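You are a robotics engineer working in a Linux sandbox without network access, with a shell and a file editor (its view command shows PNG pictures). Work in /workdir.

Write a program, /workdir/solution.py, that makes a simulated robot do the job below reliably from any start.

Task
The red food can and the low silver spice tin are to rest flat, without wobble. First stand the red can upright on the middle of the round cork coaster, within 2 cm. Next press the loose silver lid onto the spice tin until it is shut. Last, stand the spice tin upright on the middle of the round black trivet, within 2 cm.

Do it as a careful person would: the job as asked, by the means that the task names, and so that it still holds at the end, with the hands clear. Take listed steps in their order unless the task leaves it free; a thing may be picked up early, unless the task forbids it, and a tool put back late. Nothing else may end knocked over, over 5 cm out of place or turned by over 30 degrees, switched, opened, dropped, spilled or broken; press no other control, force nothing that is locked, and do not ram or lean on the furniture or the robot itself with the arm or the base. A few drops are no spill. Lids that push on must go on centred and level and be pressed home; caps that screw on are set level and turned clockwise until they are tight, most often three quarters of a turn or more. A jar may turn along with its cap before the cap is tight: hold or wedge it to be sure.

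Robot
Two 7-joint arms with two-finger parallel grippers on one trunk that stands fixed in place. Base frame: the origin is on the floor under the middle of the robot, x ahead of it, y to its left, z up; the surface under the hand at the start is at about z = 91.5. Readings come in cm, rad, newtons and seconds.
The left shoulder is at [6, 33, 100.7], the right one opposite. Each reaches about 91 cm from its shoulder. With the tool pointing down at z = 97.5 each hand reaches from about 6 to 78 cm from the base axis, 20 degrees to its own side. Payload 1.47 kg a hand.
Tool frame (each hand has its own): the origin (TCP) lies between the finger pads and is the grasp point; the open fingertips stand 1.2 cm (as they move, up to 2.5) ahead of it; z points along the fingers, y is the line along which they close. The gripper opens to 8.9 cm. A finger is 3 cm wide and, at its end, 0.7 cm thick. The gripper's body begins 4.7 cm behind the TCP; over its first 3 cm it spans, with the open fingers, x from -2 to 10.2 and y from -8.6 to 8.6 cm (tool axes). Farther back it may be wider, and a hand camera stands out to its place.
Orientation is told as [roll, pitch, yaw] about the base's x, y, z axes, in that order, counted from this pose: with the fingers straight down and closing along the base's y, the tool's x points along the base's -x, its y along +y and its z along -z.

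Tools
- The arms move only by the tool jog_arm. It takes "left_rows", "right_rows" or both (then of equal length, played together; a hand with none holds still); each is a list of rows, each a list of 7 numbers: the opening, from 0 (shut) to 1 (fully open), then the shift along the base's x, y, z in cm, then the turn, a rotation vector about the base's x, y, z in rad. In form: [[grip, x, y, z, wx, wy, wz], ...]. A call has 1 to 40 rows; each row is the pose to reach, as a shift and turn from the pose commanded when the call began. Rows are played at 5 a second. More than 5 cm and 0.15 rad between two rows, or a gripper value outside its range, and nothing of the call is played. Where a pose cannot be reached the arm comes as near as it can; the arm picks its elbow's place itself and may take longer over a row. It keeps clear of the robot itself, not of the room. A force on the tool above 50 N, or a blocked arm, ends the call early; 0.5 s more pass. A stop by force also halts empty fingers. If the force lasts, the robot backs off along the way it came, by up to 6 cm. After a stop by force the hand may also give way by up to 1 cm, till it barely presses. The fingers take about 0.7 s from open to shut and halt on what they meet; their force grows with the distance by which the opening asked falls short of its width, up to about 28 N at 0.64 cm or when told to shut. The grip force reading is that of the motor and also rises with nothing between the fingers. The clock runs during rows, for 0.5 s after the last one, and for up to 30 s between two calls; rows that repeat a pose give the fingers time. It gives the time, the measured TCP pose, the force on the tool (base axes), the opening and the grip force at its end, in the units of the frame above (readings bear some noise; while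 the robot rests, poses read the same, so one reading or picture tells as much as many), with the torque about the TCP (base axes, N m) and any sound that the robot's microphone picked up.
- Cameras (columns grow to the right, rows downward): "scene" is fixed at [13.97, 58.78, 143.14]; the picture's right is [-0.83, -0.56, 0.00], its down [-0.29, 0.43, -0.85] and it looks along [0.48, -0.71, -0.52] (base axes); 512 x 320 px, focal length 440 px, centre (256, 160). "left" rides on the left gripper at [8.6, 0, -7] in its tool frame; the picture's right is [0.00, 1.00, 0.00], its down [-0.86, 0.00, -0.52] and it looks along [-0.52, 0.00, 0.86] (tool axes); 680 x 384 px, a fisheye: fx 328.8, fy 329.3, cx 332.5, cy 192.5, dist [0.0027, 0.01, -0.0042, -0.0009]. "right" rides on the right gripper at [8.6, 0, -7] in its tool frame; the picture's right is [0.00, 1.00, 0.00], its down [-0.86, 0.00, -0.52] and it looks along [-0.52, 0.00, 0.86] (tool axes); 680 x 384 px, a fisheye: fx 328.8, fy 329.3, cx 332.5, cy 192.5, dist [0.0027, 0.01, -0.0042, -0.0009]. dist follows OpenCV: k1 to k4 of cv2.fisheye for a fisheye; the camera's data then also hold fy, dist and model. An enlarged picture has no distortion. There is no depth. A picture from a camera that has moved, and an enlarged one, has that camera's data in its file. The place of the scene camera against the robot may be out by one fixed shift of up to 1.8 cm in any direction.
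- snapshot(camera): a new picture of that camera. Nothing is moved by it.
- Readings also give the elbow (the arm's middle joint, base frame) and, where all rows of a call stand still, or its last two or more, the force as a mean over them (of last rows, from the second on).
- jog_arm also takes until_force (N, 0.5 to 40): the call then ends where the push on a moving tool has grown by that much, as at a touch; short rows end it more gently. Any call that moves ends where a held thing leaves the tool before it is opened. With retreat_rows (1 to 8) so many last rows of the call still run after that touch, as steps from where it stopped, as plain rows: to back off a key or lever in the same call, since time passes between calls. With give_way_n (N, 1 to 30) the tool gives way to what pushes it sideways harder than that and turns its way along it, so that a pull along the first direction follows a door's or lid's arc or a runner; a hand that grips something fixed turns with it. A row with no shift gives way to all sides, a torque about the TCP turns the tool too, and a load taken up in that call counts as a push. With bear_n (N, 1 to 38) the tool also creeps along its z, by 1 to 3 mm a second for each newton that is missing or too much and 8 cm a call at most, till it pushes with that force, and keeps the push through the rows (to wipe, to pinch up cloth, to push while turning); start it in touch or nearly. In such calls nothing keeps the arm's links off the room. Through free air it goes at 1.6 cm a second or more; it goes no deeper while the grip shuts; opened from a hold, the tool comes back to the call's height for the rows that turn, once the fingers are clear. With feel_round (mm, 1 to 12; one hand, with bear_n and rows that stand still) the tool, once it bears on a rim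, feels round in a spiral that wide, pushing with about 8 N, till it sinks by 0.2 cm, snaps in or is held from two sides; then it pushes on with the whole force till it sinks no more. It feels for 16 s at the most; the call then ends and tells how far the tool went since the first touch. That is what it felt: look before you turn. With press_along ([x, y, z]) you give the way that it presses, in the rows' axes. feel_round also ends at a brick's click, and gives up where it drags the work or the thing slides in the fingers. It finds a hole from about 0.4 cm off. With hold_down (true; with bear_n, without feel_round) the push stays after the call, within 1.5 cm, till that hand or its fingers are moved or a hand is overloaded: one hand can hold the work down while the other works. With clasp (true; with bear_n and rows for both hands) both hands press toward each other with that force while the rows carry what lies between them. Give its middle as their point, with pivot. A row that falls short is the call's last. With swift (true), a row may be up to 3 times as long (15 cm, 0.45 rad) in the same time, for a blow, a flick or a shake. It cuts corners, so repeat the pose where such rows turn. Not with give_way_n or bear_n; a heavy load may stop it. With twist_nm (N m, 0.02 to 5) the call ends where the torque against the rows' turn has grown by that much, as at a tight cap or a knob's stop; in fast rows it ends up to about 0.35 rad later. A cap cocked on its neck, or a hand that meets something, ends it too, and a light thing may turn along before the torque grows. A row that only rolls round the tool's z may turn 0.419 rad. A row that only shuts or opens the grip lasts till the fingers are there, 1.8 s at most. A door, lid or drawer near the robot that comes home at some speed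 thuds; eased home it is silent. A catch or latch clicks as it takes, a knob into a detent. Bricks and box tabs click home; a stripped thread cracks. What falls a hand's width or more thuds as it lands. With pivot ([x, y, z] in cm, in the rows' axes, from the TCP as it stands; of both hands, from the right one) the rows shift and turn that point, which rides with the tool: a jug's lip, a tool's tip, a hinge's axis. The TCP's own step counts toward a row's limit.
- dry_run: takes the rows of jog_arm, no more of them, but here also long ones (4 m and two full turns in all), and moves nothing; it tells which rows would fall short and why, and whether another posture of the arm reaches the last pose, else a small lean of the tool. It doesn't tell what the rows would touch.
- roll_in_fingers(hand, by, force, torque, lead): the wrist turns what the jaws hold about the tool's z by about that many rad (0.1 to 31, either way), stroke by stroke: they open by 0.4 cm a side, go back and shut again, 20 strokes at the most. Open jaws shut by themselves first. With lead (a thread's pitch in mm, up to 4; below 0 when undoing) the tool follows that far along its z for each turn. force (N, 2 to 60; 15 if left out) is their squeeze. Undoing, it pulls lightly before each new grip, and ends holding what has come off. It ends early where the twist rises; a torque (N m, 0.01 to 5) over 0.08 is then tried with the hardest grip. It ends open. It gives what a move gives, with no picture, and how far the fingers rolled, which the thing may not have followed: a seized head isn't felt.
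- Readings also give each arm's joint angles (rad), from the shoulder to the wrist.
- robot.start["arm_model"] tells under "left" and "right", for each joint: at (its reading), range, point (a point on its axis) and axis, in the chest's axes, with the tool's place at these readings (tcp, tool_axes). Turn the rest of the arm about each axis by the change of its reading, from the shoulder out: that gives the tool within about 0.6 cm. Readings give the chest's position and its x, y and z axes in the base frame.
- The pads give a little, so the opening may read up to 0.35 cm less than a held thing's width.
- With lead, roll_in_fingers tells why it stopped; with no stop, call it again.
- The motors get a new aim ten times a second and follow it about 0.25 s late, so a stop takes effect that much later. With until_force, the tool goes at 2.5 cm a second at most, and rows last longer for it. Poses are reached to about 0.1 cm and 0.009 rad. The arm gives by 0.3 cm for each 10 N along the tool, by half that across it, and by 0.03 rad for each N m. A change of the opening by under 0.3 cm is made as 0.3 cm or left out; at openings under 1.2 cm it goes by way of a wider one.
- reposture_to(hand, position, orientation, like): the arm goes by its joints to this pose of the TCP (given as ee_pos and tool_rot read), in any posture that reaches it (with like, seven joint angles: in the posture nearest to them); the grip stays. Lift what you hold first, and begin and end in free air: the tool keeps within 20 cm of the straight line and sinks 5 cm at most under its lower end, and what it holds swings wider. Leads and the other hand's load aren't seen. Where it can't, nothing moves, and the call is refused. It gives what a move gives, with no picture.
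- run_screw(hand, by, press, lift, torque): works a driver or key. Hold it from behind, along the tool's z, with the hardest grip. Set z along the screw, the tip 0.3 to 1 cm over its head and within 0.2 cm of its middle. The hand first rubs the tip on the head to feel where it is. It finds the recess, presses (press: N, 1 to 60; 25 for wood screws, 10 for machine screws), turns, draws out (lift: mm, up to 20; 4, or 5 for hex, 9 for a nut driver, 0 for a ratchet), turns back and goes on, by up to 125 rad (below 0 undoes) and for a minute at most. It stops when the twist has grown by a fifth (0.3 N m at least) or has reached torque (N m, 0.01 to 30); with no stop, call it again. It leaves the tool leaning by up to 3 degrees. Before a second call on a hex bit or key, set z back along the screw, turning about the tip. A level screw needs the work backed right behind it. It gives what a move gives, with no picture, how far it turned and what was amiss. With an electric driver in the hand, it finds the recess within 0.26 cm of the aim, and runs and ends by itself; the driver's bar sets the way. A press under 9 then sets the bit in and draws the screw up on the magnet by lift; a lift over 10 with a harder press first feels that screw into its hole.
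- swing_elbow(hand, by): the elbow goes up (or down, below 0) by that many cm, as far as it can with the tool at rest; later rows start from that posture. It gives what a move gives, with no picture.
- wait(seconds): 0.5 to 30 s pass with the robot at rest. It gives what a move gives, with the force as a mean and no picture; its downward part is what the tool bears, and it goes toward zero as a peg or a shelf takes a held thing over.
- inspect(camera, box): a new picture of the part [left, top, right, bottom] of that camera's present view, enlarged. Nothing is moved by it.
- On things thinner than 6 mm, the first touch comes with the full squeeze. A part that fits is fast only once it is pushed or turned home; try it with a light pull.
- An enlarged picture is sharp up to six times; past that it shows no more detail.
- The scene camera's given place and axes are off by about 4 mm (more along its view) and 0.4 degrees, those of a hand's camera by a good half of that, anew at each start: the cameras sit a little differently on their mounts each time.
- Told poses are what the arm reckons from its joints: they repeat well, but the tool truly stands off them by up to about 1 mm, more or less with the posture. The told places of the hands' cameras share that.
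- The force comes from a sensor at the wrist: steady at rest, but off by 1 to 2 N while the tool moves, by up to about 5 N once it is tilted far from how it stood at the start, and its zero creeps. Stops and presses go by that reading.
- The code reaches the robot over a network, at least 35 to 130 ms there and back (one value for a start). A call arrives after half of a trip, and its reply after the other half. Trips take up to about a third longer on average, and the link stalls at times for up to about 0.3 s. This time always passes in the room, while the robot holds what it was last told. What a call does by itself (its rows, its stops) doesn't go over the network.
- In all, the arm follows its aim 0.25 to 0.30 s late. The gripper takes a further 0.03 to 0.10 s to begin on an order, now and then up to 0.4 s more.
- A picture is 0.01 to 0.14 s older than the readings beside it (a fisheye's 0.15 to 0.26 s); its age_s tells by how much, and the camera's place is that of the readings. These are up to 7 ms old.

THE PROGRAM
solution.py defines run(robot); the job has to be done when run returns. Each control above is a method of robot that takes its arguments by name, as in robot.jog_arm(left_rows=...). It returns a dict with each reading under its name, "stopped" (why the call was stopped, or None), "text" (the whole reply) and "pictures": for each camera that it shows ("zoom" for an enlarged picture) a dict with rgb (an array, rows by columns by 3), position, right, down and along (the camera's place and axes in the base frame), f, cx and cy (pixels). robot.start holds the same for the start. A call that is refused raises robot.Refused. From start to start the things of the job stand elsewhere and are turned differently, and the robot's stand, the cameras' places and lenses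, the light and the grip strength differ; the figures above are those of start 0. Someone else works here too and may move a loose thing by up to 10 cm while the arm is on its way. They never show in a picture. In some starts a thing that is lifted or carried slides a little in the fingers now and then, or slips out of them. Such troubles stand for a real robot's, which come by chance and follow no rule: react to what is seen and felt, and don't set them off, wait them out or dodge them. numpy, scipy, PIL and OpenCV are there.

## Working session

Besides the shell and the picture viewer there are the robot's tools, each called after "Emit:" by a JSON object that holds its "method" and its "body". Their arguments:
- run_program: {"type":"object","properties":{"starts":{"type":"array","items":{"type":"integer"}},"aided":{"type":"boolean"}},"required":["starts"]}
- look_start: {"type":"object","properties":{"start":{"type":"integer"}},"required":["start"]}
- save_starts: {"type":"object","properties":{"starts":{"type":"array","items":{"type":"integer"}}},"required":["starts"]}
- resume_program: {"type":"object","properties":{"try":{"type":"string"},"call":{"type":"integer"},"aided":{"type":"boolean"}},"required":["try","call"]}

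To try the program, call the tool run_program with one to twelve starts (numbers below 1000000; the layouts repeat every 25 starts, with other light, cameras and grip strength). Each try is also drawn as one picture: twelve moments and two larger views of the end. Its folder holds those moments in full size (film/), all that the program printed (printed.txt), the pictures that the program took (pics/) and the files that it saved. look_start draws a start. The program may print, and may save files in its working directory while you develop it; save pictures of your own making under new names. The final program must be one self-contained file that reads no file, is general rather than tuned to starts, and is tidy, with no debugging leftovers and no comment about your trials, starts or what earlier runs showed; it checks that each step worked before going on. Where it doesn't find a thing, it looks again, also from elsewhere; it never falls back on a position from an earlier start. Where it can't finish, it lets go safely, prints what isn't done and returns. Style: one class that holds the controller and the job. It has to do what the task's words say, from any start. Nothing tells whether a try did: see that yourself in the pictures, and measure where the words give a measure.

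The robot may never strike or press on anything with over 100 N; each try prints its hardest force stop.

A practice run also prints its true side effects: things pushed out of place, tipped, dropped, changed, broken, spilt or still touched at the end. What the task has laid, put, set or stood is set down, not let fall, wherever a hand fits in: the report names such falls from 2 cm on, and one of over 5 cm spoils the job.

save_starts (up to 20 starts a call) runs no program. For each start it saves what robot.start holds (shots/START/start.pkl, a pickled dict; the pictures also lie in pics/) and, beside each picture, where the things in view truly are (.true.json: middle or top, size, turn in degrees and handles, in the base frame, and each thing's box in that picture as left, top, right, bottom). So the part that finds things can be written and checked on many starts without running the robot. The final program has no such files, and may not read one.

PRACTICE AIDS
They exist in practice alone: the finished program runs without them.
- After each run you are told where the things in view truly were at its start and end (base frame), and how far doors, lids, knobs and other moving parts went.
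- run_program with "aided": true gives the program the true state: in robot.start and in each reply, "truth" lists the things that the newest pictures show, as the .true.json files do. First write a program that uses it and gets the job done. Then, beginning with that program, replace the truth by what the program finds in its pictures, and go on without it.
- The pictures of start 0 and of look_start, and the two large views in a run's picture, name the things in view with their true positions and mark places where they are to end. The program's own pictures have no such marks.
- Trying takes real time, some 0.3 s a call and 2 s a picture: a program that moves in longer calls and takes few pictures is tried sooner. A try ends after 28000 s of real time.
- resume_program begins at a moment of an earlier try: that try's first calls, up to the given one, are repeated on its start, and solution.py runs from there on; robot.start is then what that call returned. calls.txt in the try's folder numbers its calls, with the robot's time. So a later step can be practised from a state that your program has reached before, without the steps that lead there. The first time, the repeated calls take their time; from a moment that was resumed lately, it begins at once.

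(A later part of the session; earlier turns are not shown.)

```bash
    def holds(self, view):
        """Follow how the load sits in the fingers; False if it is gone or no longer safe to carry."""
        load = self.load
        if self.now[load.hand + "_width"] < 6:
            return False
        pose, top = self.pose(load.hand), self.load_top()
        if load.kind == "lid":
            measured, support = measure(view, "lid", top, [top[2]], {})
            if support > 0.4:
                if np.linalg.norm(measured - top) > 0.35:
                    return False
                load.offsets.append((measured - pose[:3]) @ tool_axes(pose))
                load.offset = np.mean(load.offsets, 0)
            return True
        depth, match = sinking(view, load.kind, top, load.reference)
        if match < 0.12:
            return False
        if abs(depth) > 0.6:
            top = top - depth * UP
            load.offset = (top - pose[:3]) @ tool_axes(pose)
        load.reference = unrolled(view, load.kind, top)
        return top[2] > pose[2] + 0.3

    def would_rest(self, kind, point):
        """Whether a thing set down here would stand flat, on bare counter or well on a base."""
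        return all(apart(point, top) > RADIUS[name] + RADIUS[kind] or name in BASES and apart(point, top) < RADIUS[name] - 2
                   for name, top in self.others(kind).items())

    def next_leg(self, goal, base):
        """The way to the next look at the load: straight up, or some way on but never half over the base."""
        load = self.load
        here = self.pose(load.hand)
        if goal[2] > here[2] + 0.5:
            return [np.r_[here[:2], min(goal[2], here[2] + 2.5), here[3:]]]
        path = self.route(load.hand, goal, (base,))
        stops = [i for i, pose in enumerate(path) if 4 < apart(pose, here) < 15 and apart(pose, goal) > 4
                 and pose[2] < goal[2] + 1 and self.would_rest(load.kind, pose)
                 and (base is None or apart(pose, self.places[base]) > RADIUS[base] + RADIUS[load.kind] + 1)]
        return path[:stops[-1] + 1] if stops else path

    def bring(self, plan):
        """Carry the load low, leg by leg, till it hangs over the plan's spot or base; False if it stopped short."""
        load, hand, base = self.load, plan.hand, plan.base
        gap, aside = (1.0, ASIDE) if base == "tin" else (2.0, 0.0)
        lowest = load.rest[2] + 1.5
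        for _ in range(16):
            if base and apart(plan.spot, self.places[base]) > 1.5:
                top = self.top_on(load.kind, self.places[base], base)
                stance = self.stance(hand, load.kind, top, plan.end[4], base)
                if stance is None:
                    return False
                plan.end = stance[1]
            plan.spot = self.places[base] if base else plan.spot
            top = np.r_[plan.spot[:2], max(plan.spot[2] + gap + HEIGHT[load.kind], lowest)]
            goal = np.r_[top - tool_axes(plan.end) @ (load.offset + [aside, 0, 0]), plan.end[3:]]
            leg = self.next_leg(goal, base)
            arrived = np.linalg.norm(leg[-1] - goal) < 0.3
            if not self.follow(hand, leg) or not self.holds(self.look(hand, *[base] * arrived)):
                return False
            if self.would_rest(load.kind, self.load_top()):
                load.rest = self.load_top()
            if arrived and base and base not in self.seen:
                if not self.peer(hand, base):
                    return False
            elif arrived and (base is None or apart(plan.spot, self.places[base]) < 1.0):
                plan.spot = self.places[base] if base else plan.spot
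                return True
        return False

    def centre_load(self, point, lift=0.0):
        """Move the load level, to over this point."""
        hand = self.load.hand
        return self.move(hand, shifted(self.pose(hand), np.r_[(point - self.load_top())[:2], lift]))

    def set_down(self):
        """Lower the load till it touches and let go; if it would not stand flat here, where it last would."""
        load = self.load
        hand, kind = load.hand, load.kind
        if self.now[hand + "_width"] > 6 and not self.would_rest(kind, self.load_top()):
            self.centre_load(self.load_top(), 1.0)
            goal = shifted(self.pose(hand), np.r_[(load.rest - self.load_top())[:2], 0])
            self.follow(hand, self.route(hand, goal))
        floor = max([top[2] for name, top in self.others(kind).items()
                     if apart(top, self.load_top()) < RADIUS[name]], default=COUNTER)
        for force in (3, 5):
            fall = self.load_top()[2] - HEIGHT[kind] - floor
            if self.now[hand + "_width"] > 6 and fall > (0.4 if force > 3 else -1):
                self.move(hand, shifted(self.pose(hand), -(fall + 1.0) * UP), 0.3, until_force=force)
        self.let_go(floor + HEIGHT[kind])

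    def let_go(self, height):
        """Open the hand, draw it back and look where the load, with its top at about this height, has come to rest."""
        hand, kind = self.load.hand, self.load.kind
        self.places[kind] = np.r_[self.load_top()[:2], height]
        self.load = None
        if self.now[hand + "_width"] < 6:
            self.move(hand, self.pulled_in(hand, shifted(self.pose(hand), 3 * UP)))
        self.set_grip(hand, 1.0)
        self.withdraw(hand)
        if kind == "lid" and apart(self.places["lid"], self.places["tin"]) < 2:
            self.places["lidded tin"] = self.places.pop("tin") + (HEIGHT["lidded tin"] - HEIGHT["tin"]) * UP
            del self.places["lid"]
            kind = "lidded tin"
        self.look(hand, kind, *(base for base in BASES if apart(self.places[base], self.places[kind]) < 4))

    def carry(self, plan):
        if plan is None:
            self.places.clear()
            self.setbacks += 1
        elif self.pick(plan):
            if self.bring(plan):
                self.centre_load(plan.spot)
            self.set_down()

    # The job

    def known(self, *kinds):
        """Whether these things are placed; if one has been lost, look for all of them again."""
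        whole = {"can", *BASES, *(["lidded tin"] if "lidded tin" in self.places else ["tin", "lid"])}
        return (whole <= self.places.keys() or self.survey()) and all(kind in self.places for kind in kinds)

    def centred(self, kind, base):
        if not {kind, base} <= self.seen:
            return False
        top, under = self.places[kind], self.places[base]
        return apart(top, under) < 1.0 and abs(top[2] - HEIGHT[kind] - under[2]) < 0.9

    def stand(self, kind, base):
        """One go at standing a thing on the middle of a base; True once it is seen standing there."""
        if not self.known(kind, base):
            return False
        plan = self.plan(kind, self.places[base], base)
        if plan is None:
            self.carry(self.plan_to_free_spot(kind, [base]))
            return False
        on_it = [kind] * int(apart(self.places[kind], self.places[base]) < 4)
        if not self.visit(plan.hand, plan.end, base, *on_it):
            return False
        if not self.centred(kind, base):
            self.carry(plan)
        return self.centred(kind, base)

    def put_lid_on(self):
        """One go at laying the lid into its seat on the tin, or at bringing the two within one hand's reach."""
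        plan = self.plan("lid", self.places["tin"], "tin")
        if plan is None:
            if any(self.stance(hand, "lid", self.places["lid"], 0.0) for hand in HANDS):
                self.carry(self.plan_to_free_spot("tin", ["lid", "trivet"]))
            else:
                self.carry(self.plan_to_free_spot("lid", ["tin"]))
        elif self.visit(plan.hand, plan.end, "tin") and self.pick(plan):
            if self.bring(plan) and self.seat_lid(plan.hand):
                self.let_go(self.places["tin"][2] + SEATED - HEIGHT["tin"])
            else:
                self.set_down()

    def seat_lid(self, hand):
        """Centre the held lid over the tin and lower it; False, with the lid raised again, if it stays on the rim."""
        tin, camera_side = self.places["tin"], tool_axes(self.pose(hand))[:, 0]
        aim = tin + (RIM_BIAS + (0.0, 0.1, -0.1)[self.setbacks % 3]) * camera_side
        seat = tin[2] + SEATED - HEIGHT["tin"]
        if not (self.centre_load(aim) and self.centre_load(aim, -0.5) and self.centre_load(aim)):
            return False
        for force in (2, 3):
            self.move(hand, shifted(self.pose(hand), (seat - 0.5 - self.load_top()[2]) * UP), 0.15, until_force=force)
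            if self.load_top()[2] < seat + 0.25:
                return True
        self.setbacks += 1
        self.centre_load(self.load_top(), 1.5)
        return False

    def press_lid(self):
        """Press on the middle of the lid with the shut fingers, harder by steps, till it snaps home."""
        kind = "lidded tin"
        plan = self.plan(kind, self.places[kind] - HEIGHT[kind] * UP)
        if plan is None:
            self.places.clear()
            return
        hand = plan.hand
        if not self.visit(hand, plan.start, kind):
            return
        over = np.r_[self.places[kind] + 4 * UP, plan.start[3:]]
        self.set_grip(hand, 0.0)
        self.snapped = False
        if self.move(hand, over) and not self.move(hand, shifted(over, -2.6 * UP), 0.3, until_force=4):
            for force in (15, 26, 38, 38):
                self.stay(hand, 5, bear_n=force, press_along=[0, 0, -1])
                if self.snapped:
                    self.stay(hand, 3, bear_n=force, press_along=[0, 0, -1])
                    break
        for _ in range(2):  # the aim lies below the tool after a press, so the first rise falls short
            self.move(hand, over)
        self.set_grip(hand, 1.0)
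        self.withdraw(hand)
        self.look(hand, kind)
        self.shut = self.snapped
        if not self.shut and kind in self.seen:
            self.try_lid(plan)

    def try_lid(self, plan):
        """Lift a lid that gave no snap: if the tin comes along it is shut, else the lid is laid aside for a new go."""
        top = self.places.pop("lidded tin")
        self.setbacks += 1
        self.places.update(lid=top, tin=top - (HEIGHT["lidded tin"] - HEIGHT["tin"]) * UP)
        self.carry(self.plan_to_free_spot("lid", ["tin"]))
        self.places.clear()
        self.shut = self.known("lidded tin") and apart(self.places["lidded tin"], top) > 3

    def shut_tin(self):
        """One go at shutting the tin; True once it is shut."""
        if self.known() and "lid" in self.places:
            self.put_lid_on()
        if "lidded tin" in self.places and not self.shut:
            self.press_lid()
        return self.shut

    def work(self):
        """Do the steps in their order, then look each over again; returns what is not done."""
        steps = (("the can is not on the middle of the coaster", lambda: self.stand("can", "coaster")),
                 ("the tin is not shut", self.shut_tin),
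                 ("the tin is not on the middle of the trivet", lambda: self.shut and self.stand("lidded tin", "trivet")))
        for _ in range(2):
            for number, (_, step) in enumerate(steps):
                if not any(step() for _ in range(GOES)):
                    if number < 2 or self.shut:
                        return [text for text, _ in steps[number:]]
                    break
        return [] if self.centred("lidded tin", "trivet") else [text for text, _ in steps[1:]]

    def run(self):
        try:
            undone = self.work()
        except self.robot.Refused as refusal:
            undone = [f"the job was broken off ({refusal})"]
        if self.load:
            self.set_down()
        for hand in HANDS:
            self.park(hand)
        print("Not done: " + "; ".join(undone) + "." if undone else "Done.")


def run(robot):
    Job(robot).run()
EOF
cat > dev/shim.py <<'EOF'


# ---- development logging ----
import pickle as _pk, time as _t
_depth = [0]
def _log(*a):
    with open("log.txt", "a") as f:
        print(*a, file=f)
def _fmt(x):
    if isinstance(x, np.ndarray): return str(np.round(x, 2).tolist()) if x.size < 8 else "arr"
    if isinstance(x, SimpleNamespace):
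        return "view" if hasattr(x, "grey") else "{" + " ".join(f"{k}={_fmt(v)}" for k, v in vars(x).items() if k not in ("reference", "picture")) + "}"
    if isinstance(x, (tuple, list)): return "(" + ",".join(map(_fmt, x)) + ")" if len(x) < 7 else f"[{len(x)}]"
    if isinstance(x, dict): return "{" + " ".join(f"{k}:{_fmt(v)}" for k, v in x.items()) + "}"
    if isinstance(x, (float, np.floating)): return f"{x:.2f}"
    return str(x)
def _wrap(name, enter):
    f = getattr(Job, name)
    def g(self, *a, **k):
        if enter: _log(f"{self.now['time']:6.1f}", "  " * _depth[0] + ">", name, *map(_fmt, a))
        _depth[0] += 1
        try: r = f(self, *a, **k)
        finally: _depth[0] -= 1
        extra = ""
        if name in ("look", "survey"): extra = _fmt({n: self.places[n] for n in (self.seen if name == "look" else self.places) if n in self.places})
        if name == "survey": extra += " dishes " + _fmt(self.dishes[:6]) + " mount " + _fmt(self.mount)
        if name == "holds": extra = _fmt(self.load.offset)
        _log(f"{self.now['time']:6.1f}", "  " * _depth[0] + "<", name, *([] if enter else map(_fmt, a)), "=", _fmt(r), extra)
        return r
    setattr(Job, name, g)
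for _n in "survey peer visit pick bring set_down let_go stand put_lid_on seat_lid press_lid try_lid plan_to_free_spot".split(): _wrap(_n, True)
for _n in "look holds find_all plan reach_for".split(): _wrap(_n, False)
def _wrapf(name):
    f = globals()[name]
    def g(*a):
        r = f(*a); _log("      ", "  " * _depth[0] + ".", name, a[1], _fmt(a[2]), "=", _fmt(r)); return r
    globals()[name] = g
_wrapf("measure"); _wrapf("sinking")
_note = Job.note
def _note2(self, reply):
    if reply["stopped"] or reply.get("heard") or "short" in reply["text"]:
        _log(f"{reply['time']:6.1f}", "  " * _depth[0] + "!", str(reply["stopped"])[:110], reply.get("heard") or "", [l[:100] for l in reply["text"].split("\n") if "short" in l], [(reply[h + "_ee_pos"], reply[h + "_width"]) for h in HANDS if reply[h + "_ee_pos"][2] < 115])
    return _note(self, reply)
Job.note = _note2
_shoot = Job.shoot
_count = [0]
def _shoot2(self, hand, reply=None):
    s = _shoot(self, hand, reply); _count[0] += 1
    _pk.dump(dict(shot=vars(s), mount=self.mount.get(hand), places=dict(self.places), time=self.now["time"], pose=self.pose(hand), load=self.load and (self.load.kind, self.load.offset)), open(f"s{_count[0]:03d}.pkl", "wb"))
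    _log(f"{self.now['time']:6.1f}", "  " * _depth[0] + "#", _count[0], hand, _fmt(self.pose(hand)), s.width)
    return s
Job.shoot = _shoot2
EOF
cat dev/final.py dev/shim.py > solution.py && python3 -c "import solution" && wc -l dev/final.py && awk 'length>120' dev/final.py | wc -l; cat runs/009_start124/calls.txt | head -5; cat runs/009_start124/printed.txt | tail -5
```

```text
955 dev/final.py
4
1 5.0 s jog_arm
2 6.6 s jog_arm
3 6.6 s snapshot
4 11.8 s jog_arm
5 11.9 s snapshot
SHUT True [51.6 13.3 96.4] [51.5 13.3 96.1]
END {'can': [53.1, 30.0, 103.3], 'coaster': [53.0, 30.0, 92.3], 'tin': [45.5, -3.6, 97.9], 'trivet': [45.4, -3.6, 93.3], 'lid': [45.5, -3.6, 98.2]} True
```

```bash
cd /workdir && ls dev && cat dev/final.py | sed -n 1,480p
```

```text
M.pkl
aided1.py
cal.pkl
ev.py
final.py
fing0.py
fing1.py
lib0.py
lib1.py
per0.py
per1.py
per2.py
per3.py
per4.py
per5.py
rec.pkl
rows.pkl
shim.py
show.py
slide.py
t1.py
t2.py
t3.py
t4.py
t5.py
t6.py
t7.py
t8.py
vis.py
"""Stand the can on the coaster, press the lid onto the spice tin, and stand the tin on the trivet.

The things are found by their round rims in the pictures of the hand cameras. A thing is looked at again
just before it is touched, watched while it is carried, and seen in its place before the job goes on.

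Lengths are in cm in the base frame. Every thing is an upright cylinder, and its place is the middle of its top.
A pose of a hand is (x, y, z, yaw, lean); the lean tips the fingers toward the side of the hand's camera.
"""
from types import SimpleNamespace

import cv2
import numpy as np
from scipy.ndimage import gaussian_filter, gaussian_filter1d, maximum_filter
from scipy.optimize import least_squares
from scipy.spatial import ConvexHull
from scipy.spatial.transform import Rotation

COUNTER = 91.5
UP = np.array([0.0, 0.0, 1.0])
HANDS = ("left", "right")
SIDE = {"left": 1, "right": -1}

RADIUS = {"can": 3.75, "coaster": 5.0, "tin": 4.0, "lid": 4.2, "lidded tin": 4.2, "trivet": 9.0, "dish": 5.1}
HEIGHT = {"can": 11.0, "coaster": 0.8, "tin": 4.6, "lid": 1.2, "lidded tin": 4.9, "trivet": 1.8, "dish": 5.2}
RIM = {"can": 3.74, "coaster": 5.0, "tin": 3.86, "lid": 4.06, "lidded tin": 4.06, "trivet": 9.0, "dish": 5.0}
RECESS = {"can": 0.4, "trivet": 0.5}  # how far below the top its edges lie on average
GRIP_DEPTH = {"can": 2.8, "tin": 2.2, "lid": 0.0, "lidded tin": 2.5}
BASES = ("coaster", "trivet")
SEATED = 5.0  # top of the loose lid above the tin's foot
RIM_BIAS = 0.06  # the tin's rim looks this much farther from the camera than the lid's

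# The hand in its tool frame: camera, fingers (y counts from the pad's face) and outline.
CAMERA_AT = np.array([8.6, 0.0, -7.1])
CAMERA_AXES = np.array([[0, 1, 0], [-0.856, 0, -0.517], [-0.517, 0, 0.856]]).T
OPEN_WIDTH = 8.88
FINGER_BODY = np.array([(x, y, z) for x in (-1.7, 1.7)
                        for y, z in ((-0.1, 1.4), (1, 1.4), (1.3, -2.3), (3, -3), (-0.1, -2.5))])
FINGER_EDGES = (  # from, to, outward direction, samples
    ((0.96, 0, 1.03), (-1.24, 0, 1.03), (0, 0, 1), 12),
    ((-1.42, 0, 0.7), (-1.42, 0, -2.0), (-1, 0, 0), 12),
    ((1.41, 0.35, 1.16), (1.41, 0.7, 1.16), (0, 0, 1), 4),
    ((1.41, 0.85, 1.0), (1.41, 0.85, -0.1), (0, 1, 0), 6),
    ((1.41, 0.94, -0.6), (1.41, 0.94, -2.2), (0, 1, 0), 8))
OUTLINE = np.array(
    [(x, side * y, z) for y, z in ((5.2, 1.3), (5.6, -0.7), (6.1, -2.7), (7.2, -3.7), (8.6, -4.7), (8.6, -7.7))
     for side in (-1, 1) for x in (-1.6, 0, 1.6)]
    + [(x, y, -4.7) for x in (-2, 2, 6, 8, 10.5) for y in (-2.5, 0, 2.5)]
    + [(x, y, -5.5) for x in (-2, 2) for y in (-6, 6)] + [(12, y, -7.5) for y in (-2.5, 2.5)]
    + [(4.4 * np.cos(a), 5.6 * np.sin(a), z) for z in (-8, -12, -16, -21) for a in np.arange(8) * np.pi / 4])
WRIST_BEHIND, WRIST_OFFSET, ARM_LENGTH = 24.7, 7.6, 64.8
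LEANS = (0.0, 0.2, 0.35, 0.5, 0.62, 0.75)

# Poses around a shoulder: (distance, bearing toward the hand's own side, height above the counter, lean).
PARKED = (30, 0.35, 28, 0.0)
LOOKOUTS = (((48, -0.45, 29, 0.72), (45, 0.3, 29, 0.72), PARKED),
            ((36, 0.7, 29, 0.5), (52, 0.0, 22, 0.6), (36, -0.6, 29, 0.4), PARKED))
HOVER = COUNTER + 14.5  # empty fingers pass over all the things at this height
ASIDE = 4.5  # the held lid waits this far from the tin, so that the camera sees both
GOES = 8


def ramp(value, zero, one):
    return np.clip((value - zero) / (one - zero), 0, 1)


def apart(a, b):
    return np.hypot(a[0] - b[0], a[1] - b[1])


def circle(count, first=0.0):
    angle = first + np.arange(count) * 2 * np.pi / count
    return np.c_[np.cos(angle), np.sin(angle), np.zeros(count)]


def disc(inner, outer, count=400):
    """Points spread evenly over a level ring or disc."""
    k = np.arange(count)
    radius = np.sqrt(inner ** 2 + (outer ** 2 - inner ** 2) * (k + 0.5) / count)
    return np.c_[radius * np.cos(2.4 * k), radius * np.sin(2.4 * k), np.zeros(count)]


def tool_axes(pose):
    c, s, cl, sl = np.cos(pose[3]), np.sin(pose[3]), np.cos(pose[4]), np.sin(pose[4])
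    return np.array([[-c * cl, -s, -c * sl], [-s * cl, c, -s * sl], [sl, 0.0, -cl]])


def shifted(pose, by):
    return np.r_[pose[:3] + by, pose[3:]]


def backed(pose, height):
    """The pose drawn back along the fingers to this height."""
    along = tool_axes(pose)[:, 2]
    return shifted(pose, along * (height - pose[2]) / along[2])


def grasp_pose(kind, top, yaw, lean):
    """Where the hand holds a thing, with the fingertips clear of what it stands on."""
    lowest = top[2] - HEIGHT[kind] + 0.45 + 1.5 * np.sin(lean) + 1.2 * np.cos(lean)
    pose = np.r_[top[:2], max(top[2] - GRIP_DEPTH[kind], lowest), yaw, lean]
    if kind == "lid":
        pose[:2] -= 1.5 * np.sin(lean) * np.array([np.cos(yaw), np.sin(yaw)])
    return pose


def resampled(poses, step, turn):
    """Even steps along a chain of poses, without its first."""
    poses = np.array(poses)
    change = np.diff(poses, axis=0)
    size = np.maximum(np.linalg.norm(change[:, :3], axis=1) / step, np.linalg.norm(change[:, 3:], axis=1) / turn)
    way = np.r_[0, np.cumsum(size + 1e-6)]
    stops = np.linspace(0, way[-1], int(np.ceil(way[-1])) + 1)[1:]
    return list(np.stack([np.interp(stops, way, column) for column in poses.T], 1))


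def to_pixels(lens, rays):
    """Fisheye projection of rays given in the camera's axes."""
    off_axis = np.hypot(rays[..., 0], rays[..., 1]) + 1e-9
    angle = np.arctan2(off_axis, rays[..., 2])
    scale = angle * np.polyval([*lens["dist"][::-1], 1], angle ** 2) / off_axis
    return rays[..., :2] * scale[..., None] * [lens["f"], lens["fy"]] + [lens["cx"], lens["cy"]]


def project(view, points):
    return to_pixels(view.lens, (points - view.origin) @ view.axes)


def sample(image, pixels):
    grid = np.float32(pixels).reshape(-1, pixels.shape[-2], 2)
    values = cv2.remap(image, grid, None, cv2.INTER_LINEAR, borderMode=cv2.BORDER_REPLICATE)
    return values.reshape(pixels.shape[:-1] + image.shape[2:])


def calibrate(pictures):
    """Shift and turn of a camera on its mount, from the outline of the open fingers in its pictures."""
    grey = np.mean([picture["rgb"] for picture in pictures], (0, 3), np.float32)
    points, tangents, outward = map(np.array, zip(*[
        ((point + [0, OPEN_WIDTH / 2, 0]) * mirror, np.subtract(b, a) * mirror, np.multiply(out, mirror))
        for a, b, out, count in FINGER_EDGES for mirror in ([1, 1, 1], [1, -1, 1])
        for point in np.linspace(a, b, count)]))

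    def seen(at, mount=np.zeros(6)):
        turn = Rotation.from_rotvec(mount[3:]).as_matrix()
        return to_pixels(pictures[0], (at - CAMERA_AT - mount[:3]) @ CAMERA_AXES @ turn)

    normals = (seen(points + 0.01 * tangents) - seen(points))[:, ::-1] * [1, -1]
    normals *= ((seen(points + 0.1 * outward) - seen(points)) * normals).sum(1, keepdims=True)
    normals /= np.linalg.norm(normals, axis=1, keepdims=True)

    def rise(image, pixels, half):
        return sample(image, pixels + half * normals) - sample(image, pixels - half * normals)

    shifts = np.mgrid[-1:1.01:0.08, -1:1.01:0.08, -1:1.01:0.08].reshape(3, -1).T
    rises = rise(cv2.GaussianBlur(np.log(grey + 5), (0, 0), 1.0), seen(points - shifts[:, None]), 2.0)
    mount = np.r_[shifts[np.clip(rises, -0.3, 0.4).mean(1).argmax()], 0, 0, 0]
    across = np.arange(-4, 4.01, 0.1)
    spread = np.repeat([0.5, 0.003], 3)
    for _ in range(2):
        pixels = seen(points, mount)
        strength = gaussian_filter1d(rise(grey, pixels + across[:, None, None] * normals, 0.7), 5, axis=0)
        edge = pixels + across[strength.argmax(0), None] * normals
        mount = least_squares(lambda m: np.r_[2 * ((seen(points, m) - edge) * normals).sum(1), m / spread],
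                              mount, loss="soft_l1", x_scale=spread).x
    return mount


def make_view(shot, mount):
    """A hand camera's picture with its corrected pose and a mask of what the fingers leave free."""
    told = np.c_[shot.picture["right"], shot.picture["down"], shot.picture["along"]]
    tool = told @ CAMERA_AXES.T
    colour = np.log(shot.picture["rgb"].astype(np.float32) + 12)
    view = SimpleNamespace(lens=shot.picture, colour=colour, grey=colour.mean(2),
                           origin=shot.tcp + tool @ (CAMERA_AT + mount[:3]),
                           axes=told @ Rotation.from_rotvec(mount[3:]).as_matrix(),
                           free=np.pad(np.ones(np.subtract(colour.shape[:2], 4), np.float32), 2))
    for side in (-1, 1):
        corners = project(view, shot.tcp + ((FINGER_BODY + [0, shot.width / 2, 0]) * [1, side, 1]) @ tool.T)
        corners = np.vstack([corners, corners + [0, len(colour)]])
        cv2.fillConvexPoly(view.free, cv2.convexHull(corners.astype(np.int32)), 0)
    return view


def in_sight(view, points, blockers):
    """Which points are in the picture and behind neither a finger nor one of the blockers (kind: place)."""
    clear = sample(view.free, project(view, points)) > 0.99
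    rays = points - view.origin
    flat = rays[..., :2]
    for kind, top in blockers.items():
        centre = top - view.origin
        enters, leaves = (np.minimum(z / rays[..., 2], 1) for z in (centre[2], centre[2] - HEIGHT[kind]))
        nearest = np.clip(flat @ centre[:2] / ((flat ** 2).sum(-1) + 1e-9), enters, leaves)
        miss = np.linalg.norm(nearest[..., None] * flat - centre[:2], axis=-1)
        clear &= (miss > RADIUS[kind] + 0.25) | (enters >= 1)
    return clear


def ring_map(view, kind, plane, blockers):
    """For each cell of a level grid: how much of a rim around it shows an edge, and how much of it is seen."""
    if kind == "coaster":
        image = cv2.GaussianBlur(view.colour @ np.float32([1.5, 0, -1.5]), (0, 0), 1.3)
    else:
        image = cv2.GaussianBlur(view.grey, (0, 0), 0.8)
    level = sample(image, project(view, plane))
    rays = plane - view.origin
    pixels_per_cm = -view.lens["f"] * rays[..., 2] / (rays ** 2).sum(-1)
    seen = in_sight(view, plane, blockers) * ramp(pixels_per_cm, 2, 6)
    gx, gy = cv2.Sobel(level, -1, 0, 1) / 8, cv2.Sobel(level, -1, 1, 0) / 8
    weight = seen / (gx ** 2 + gy ** 2 + 0.03 ** 2)
    cell = plane[1, 0, 0] - plane[0, 0, 0]
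    size = int(RIM[kind] / cell) + 3
    kx, ky = np.mgrid[-size:size + 1, -size:size + 1] * cell
    band = np.exp(-0.5 * ((np.hypot(kx, ky) - RIM[kind]) / 0.2) ** 2)
    band /= band.sum()
    twice = 2 * np.arctan2(ky, kx)

    def around(values, kernel):
        return cv2.filter2D(np.float32(values), -1, np.float32(kernel), borderType=cv2.BORDER_CONSTANT)

    edges = around((gx ** 2 - gy ** 2) * weight, band * np.cos(twice))
    return edges + around(2 * gx * gy * weight, band * np.sin(twice)), around(seen, band)


def likeness(view, kind, top, blockers):
    """How much the inside of a ring looks like the thing (0 to 1), and the share of it that is seen."""
    inside = disc(0, 0.88 * RIM[kind])
    outside = top + disc(RADIUS[kind] + 1, RADIUS[kind] + 5)
    outside = outside[in_sight(view, outside, blockers)]
    seen = in_sight(view, top + inside, blockers)
    if kind == "tin":  # only where the look goes down to the spice
        rays = top + inside - view.origin
        seen &= np.linalg.norm((inside - 2.2 * rays / rays[:, 2:])[:, :2], axis=1) < 3.4
    if seen.sum() < 12 or len(outside) < 12:
        return 0.0, 0.0
    points = top + inside[seen]
    colour = sample(view.colour, project(view, points)) - np.median(sample(view.colour, project(view, outside)), 0)
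    red, green, blue = colour.T
    gx, gy = (sample(view.grey, project(view, points + step)) - sample(view.grey, project(view, points - step))
              for step in 0.15 * np.eye(3)[:2])
    grain = (gx + 1j * gy) ** 2 / (gx ** 2 + gy ** 2 + 0.05 ** 2)
    if kind == "can":  # rings around its middle
        score = ramp((grain * np.exp(-2j * np.arctan2(inside[seen, 1], inside[seen, 0]))).real.mean(), 0.15, 0.3)
    elif kind == "coaster":  # the colour of cork
        score = ramp(np.mean((red - blue > 0.1) & (abs(red - green - 0.22) < 0.19) & (green - blue < 0.3)), 0.3, 0.7)
    elif kind == "tin":  # dark, and grainy without a direction
        score = ramp(np.mean(colour.mean(1) < -0.2), 0.3, 0.7) * ramp(abs(grain.mean()), 0.5, 0.3)
    elif kind == "trivet":  # colourless parallel bars
        score = ramp(abs(grain.mean()), 0.15, 0.35) * ramp(np.median(red - blue), 0.1, 0.0)
    elif kind in ("lid", "lidded tin"):  # smooth silver
        score = ramp(abs(grain).mean(), 0.7, 0.5) * ramp(np.median(red - blue), -0.02, -0.1)
    else:
        score = 1.0
    return score, seen.mean()


def detect(kind, views, centre, reach, heights, blockers):
    """Places within reach of the centre where the views show such a thing, as (score, place), best first."""
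    span = np.arange(-reach - RADIUS[kind] - 1, reach + RADIUS[kind] + 1, 0.25)
    x, y = np.meshgrid(centre[0] + span, centre[1] + span, indexing="ij")
    allowed = np.maximum(abs(x - centre[0]), abs(y - centre[1])) <= reach
    found = []
    for z in heights:
        plane = np.stack([x, y, np.full_like(x, z - RECESS.get(kind, 0))], -1)
        edges, seen = np.sum([ring_map(view, kind, plane, blockers) for view in views], 0)
        score = np.where(allowed & (seen > 0.3), edges / (seen + 0.25 * np.sqrt(len(views))), 0)
        peaks = (score == maximum_filter(score, 13)) & (score > 0.15)
        for value, top in sorted(zip(score[peaks], plane[peaks]), key=lambda peak: -peak[0])[:12]:
            like, share = np.array([likeness(view, kind, top, blockers) for view in views]).T
            found.append((value * (like @ share + 0.004) / (share.sum() + 0.01), np.r_[top[:2], z]))
    return sorted(found, key=lambda item: -item[0])


def fit_rim(view, kind, top, blockers):
    """Fit a circle to a top rim at a given height: its middle, its apparent size as a factor, and its support."""
    spokes = circle(360)
    model = np.c_[spokes[:, :2], np.ones(360)]
    across = np.arange(-45, 46) * 0.02

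    def response(ring):
        middle = top + np.r_[ring[:2], 0]
        points = middle + (RIM[kind] + ring[2] + across)[:, None, None] * spokes
        profile = gaussian_filter1d(sample(view.grey, project(view, points)), 1.5, axis=1, mode="wrap")
        if kind == "tin":  # a bright line
            edge = -120 * gaussian_filter1d(profile, 3.5, axis=0, order=2)
        else:  # a step from bright to dark
            edge = -20 * gaussian_filter1d(profile, 2.5, axis=0, order=1)
        seen = in_sight(view, points[45], blockers)
        return np.tanh(np.maximum(edge, 0)) * seen, seen.sum()

    rings = np.mgrid[-0.52:0.53:0.04, -0.52:0.53:0.04, -0.12:0.13:0.04].reshape(3, -1).T
    rows = np.clip(np.rint(45 + rings @ model[::3].T / 0.02).astype(int), 0, 90)
    ring = rings[response(np.zeros(3))[0][rows, np.arange(0, 360, 3)].sum(1).argmax()]
    edge, seen = response(ring)
    peak = across[38 + edge[38:53].argmax(0)]
    weight = edge[38:53].max(0) * (abs(peak) < 0.13)
    change = least_squares(lambda c: weight * (model @ c - peak) / 0.03, np.zeros(3), loss="cauchy").x
    support = np.sum((abs(model @ change - peak) < 0.06) & (weight > 0.2)) / max(seen, 150)
    ring = ring + change
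    return top + np.r_[ring[:2], 0], 1 + ring[2] / RIM[kind], support


def measure(view, kind, top, heights, blockers):
    """A thing's exact place and its support (0 to 1); the apparent size picks among the likely heights."""
    for _ in range(2):
        top, size, support = fit_rim(view, kind, top, blockers)
        ray = (top - view.origin) / size
        by_size = view.origin + ray
        z = min(heights, key=lambda height: abs(height - by_size[2]))
        if abs(z - by_size[2]) > 0.1 - 0.03 * ray[2]:
            z = by_size[2]
        top = view.origin + ray * (z - view.origin[2]) / ray[2]
    return np.r_[(top + by_size)[:2] / 2, z], support


def unrolled(view, kind, top):
    """The fine pattern on the rim and the wall of a held thing, and which parts of it are in sight."""
    outward = circle(180, np.arctan2(*(top - view.origin)[1::-1]))
    path = np.arange(-0.64, min(HEIGHT[kind], 6.0), 0.04)[:, None, None]
    points = top + (RIM[kind] + 0.14 + np.minimum(path, 0)) * outward - np.maximum(path, 0) * UP
    grey = sample(view.grey, project(view, points))
    pattern = np.tanh(12 * (gaussian_filter(grey, (1.5, 0.7)) - gaussian_filter(grey, (4, 1.5))))
    facing = (path[..., 0] < 0) | (((view.origin - points) * outward).sum(-1) > 1)
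    return pattern, facing & in_sight(view, points, {})


def sinking(view, kind, top, reference):
    """How far below this place a held thing shows its reference pattern, and how well it matches (0 to 1)."""
    best = 0.0, 0.0
    for depth in np.arange(-0.96, 4.0, 0.08):
        pattern, shown = unrolled(view, kind, top - depth * UP)
        a, b = reference[0][reference[1] & shown], pattern[reference[1] & shown]
        match = a @ b / np.sqrt((a @ a) * (b @ b) + 1e-9)
        if match > best[1]:
            best = depth, match
    return best


class Job:
    """Controller of the two arms, and the job done with it."""

    def __init__(self, robot):
        self.robot = robot
        self.now = robot.start
        chest = np.array(robot.start["chest position"])
        self.shoulder = {hand: chest + robot.start["arm_model"][hand]["point"][0] for hand in HANDS}
        self.grip = dict.fromkeys(HANDS, 1.0)
        self.mount = {}
        self.places = {}  # where each thing was last seen
        self.seen = set()  # the things that the latest picture confirmed
        self.dishes = []
        self.doubts = []  # (kind, place) where a close look showed no such thing
        self.setbacks = 0
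        self.load = None
        self.snapped = False
        self.shut = False

    # Reach and room

    def bearing(self, hand, point):
        return np.arctan2(*(point[:2] - self.shoulder[hand][:2])[::-1])

    def pose(self, hand):
        """The hand's pose, with the yaw counted on through the range of the last joint."""
        tcp, (_, lean, yaw) = np.array(self.now[hand + "_ee_pos"]), self.now[hand + "_tool_rot"]
        rough = self.bearing(hand, tcp) + SIDE[hand] * (self.now[hand + "_joint angles"][6] + np.pi)
        return np.r_[tcp, yaw + 2 * np.pi * np.round((rough - yaw) / (2 * np.pi)), lean]

    def around_shoulder(self, hand, distance, bearing, height, lean):
        angle = SIDE[hand] * bearing
        tcp = self.shoulder[hand][:2] + distance * np.array([np.cos(angle), np.sin(angle)])
        return np.r_[tcp, COUNTER + height, angle + SIDE[hand] * np.pi, lean]

    def slack(self, hand, pose):
        """How much farther the arm could stretch at this pose."""
        fingers = tool_axes(pose)[:, 2]
        arm = pose[:3] - WRIST_BEHIND * fingers - self.shoulder[hand]
        along = arm @ fingers
        return ARM_LENGTH - np.hypot(along, np.linalg.norm(arm - along * fingers) - WRIST_OFFSET)

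    def pulled_in(self, hand, pose, margin=0.8):
        for _ in range(60):
            short = margin - self.slack(hand, pose)
            if short <= 0:
                break
            angle = self.bearing(hand, pose)
            pose = shifted(pose, -max(short, 0.1) * np.array([np.cos(angle), np.sin(angle), 0]))
        return pose

    def others(self, *kinds):
        return {kind: top for kind, top in self.places.items() if kind not in kinds}

    def obstacles(self, *skip):
        """Rows of x, y, height of the top and radius."""
        rows = [(*top, RADIUS[kind]) for kind, top in self.others(*skip).items()]
        return np.array(rows + [(*top, RADIUS["dish"]) for top in self.dishes]).reshape(-1, 4)

    def clearance(self, hand, pose, obstacles, carried=None):
        """Least gap between the obstacles and the hand, the forearm and the foot of a carried kind of thing."""
        axes = tool_axes(pose)
        arm = pose[:3] - WRIST_BEHIND * axes[:, 2] - self.shoulder[hand]
        points = [pose[:3] + OUTLINE @ axes.T, self.shoulder[hand] + np.outer(np.linspace(0.55, 1, 8), arm) - 4.5 * UP]
        if carried:
            drop = HEIGHT[carried] - GRIP_DEPTH[carried] + (0.45 if carried == "lid" else 1.5)
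            points.append(pose[:3] + RADIUS[carried] * circle(12) - drop * UP)
        offsets = np.vstack(points)[:, None] - obstacles[:, :3]
        beside = np.hypot(offsets[..., 0], offsets[..., 1]) - obstacles[:, 3]
        return np.maximum(beside, 1.5 * offsets[..., 2]).min(initial=9.0)

    def route(self, hand, goal, skip=()):
        """Poses from here to the goal: up, around or over what is in the way, and down."""
        start = self.pose(hand)
        carried = self.load.kind if self.load else None
        obstacles = self.obstacles(carried, *skip)
        way = goal[:2] - start[:2]
        across = np.array([-way[1], way[0], 0]) / (np.linalg.norm(way) + 1e-6)
        margin = min(0.8, self.slack(hand, start), self.slack(hand, goal))
        wanted = min(1.6, *(self.clearance(hand, end, obstacles, carried) for end in (start, goal))) - 0.1
        detours = [(rise, swerve) for rise in (0, 2, 5, 9, 14) for swerve in (0, 4, -4, 8, -8, 12, -12, 16, -16)]
        best_gap, best_path = -np.inf, None
        for rise, swerve in sorted(detours, key=lambda d: (7 if carried else 2) * d[0] + abs(d[1])):
            height = max(start[2], goal[2]) + rise
            middle = shifted((start + goal) / 2, swerve * across)
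            corners = [start, *(np.r_[pose[:2], height, pose[3:]] for pose in (start, middle, goal)), goal]
            path = [self.pulled_in(hand, pose, margin) for a, b in zip(corners, corners[1:])
                    for pose in resampled([a, b], 2.0, 0.3)]
            gap = min(self.clearance(hand, pose, obstacles, carried) for pose in path)
            if gap >= wanted:
                return path
            if gap > best_gap + 0.1:
                best_gap, best_path = gap, path
        return best_path

    def stance(self, hand, kind, top, lean, base=None):
        """The best pose with this lean to hold a thing at this place, as (cost, pose), or None."""
        obstacles = self.obstacles(kind, base)
        favoured = (0.0, 0.7, -0.7)[self.setbacks % 3]
        options = []
        for twist in np.arange(-16, 17) * np.pi / 18:
            pose = grasp_pose(kind, top, self.bearing(hand, top) + SIDE[hand] * (np.pi + twist), lean)
            needed = [pose, shifted(pose, 2.5 * UP), backed(pose, top[2] + 3)]
            slack = min(self.slack(hand, each) for each in needed)
            if slack < 0.8:
                continue
            gap = self.clearance(hand, pose, obstacles)
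            if base == "tin":
                aside = shifted(pose, 1.5 * UP - ASIDE * tool_axes(pose)[:, 0])
                gap, slack = min(gap, self.clearance(hand, aside, obstacles, kind)), min(slack, self.slack(hand, aside))
            if gap > 0 and slack >= 0.8:
                cost = 6 * lean + 0.3 * abs(twist - favoured) + 2 * max(0, 2.5 - gap) ** 2 + 0.5 * max(0, 3 - slack)
                options.append((cost, pose))
        return min(options, key=lambda option: option[0], default=None)

    @staticmethod
    def top_on(kind, spot, base):
        return spot + UP * (SEATED - HEIGHT["tin"] if base == "tin" else HEIGHT[kind])

    def plan(self, kind, spot, base=None):
        """The hand and its poses to take a thing and stand it on a spot (the top of the base, if any), or None."""
        plans = []
        for hand in HANDS:
            for lean in LEANS[:1] if base == "tin" else LEANS:
                start = self.stance(hand, kind, self.places[kind], lean)
                end = start and self.stance(hand, kind, self.top_on(kind, spot, base), lean, base)
                if end:
                    plans.append(SimpleNamespace(cost=start[0] + end[0], hand=hand, start=start[1], end=end[1],
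                                                 kind=kind, spot=spot, base=base))
        return min(plans, key=lambda plan: plan.cost, default=None)

    def plan_to_free_spot(self, kind, partners):
        """A plan to move a thing onto bare counter, where one upright hand reaches it and each partner in turn."""
        rims = np.vstack([top + RADIUS[name] * circle(12) for name, top in self.places.items()])[:, :2]
        hull = ConvexHull(rims).equations
        obstacles = self.obstacles(kind)

        def reach(hand, point, height):
            return self.slack(hand, np.r_[point[:2], COUNTER + height, 0, 0])

        options = []
        for x in np.arange(rims[:, 0].min(), rims[:, 0].max(), 1.5):
            for y in np.arange(rims[:, 1].min(), rims[:, 1].max(), 1.5):
                spot = np.array([x, y, COUNTER])
```

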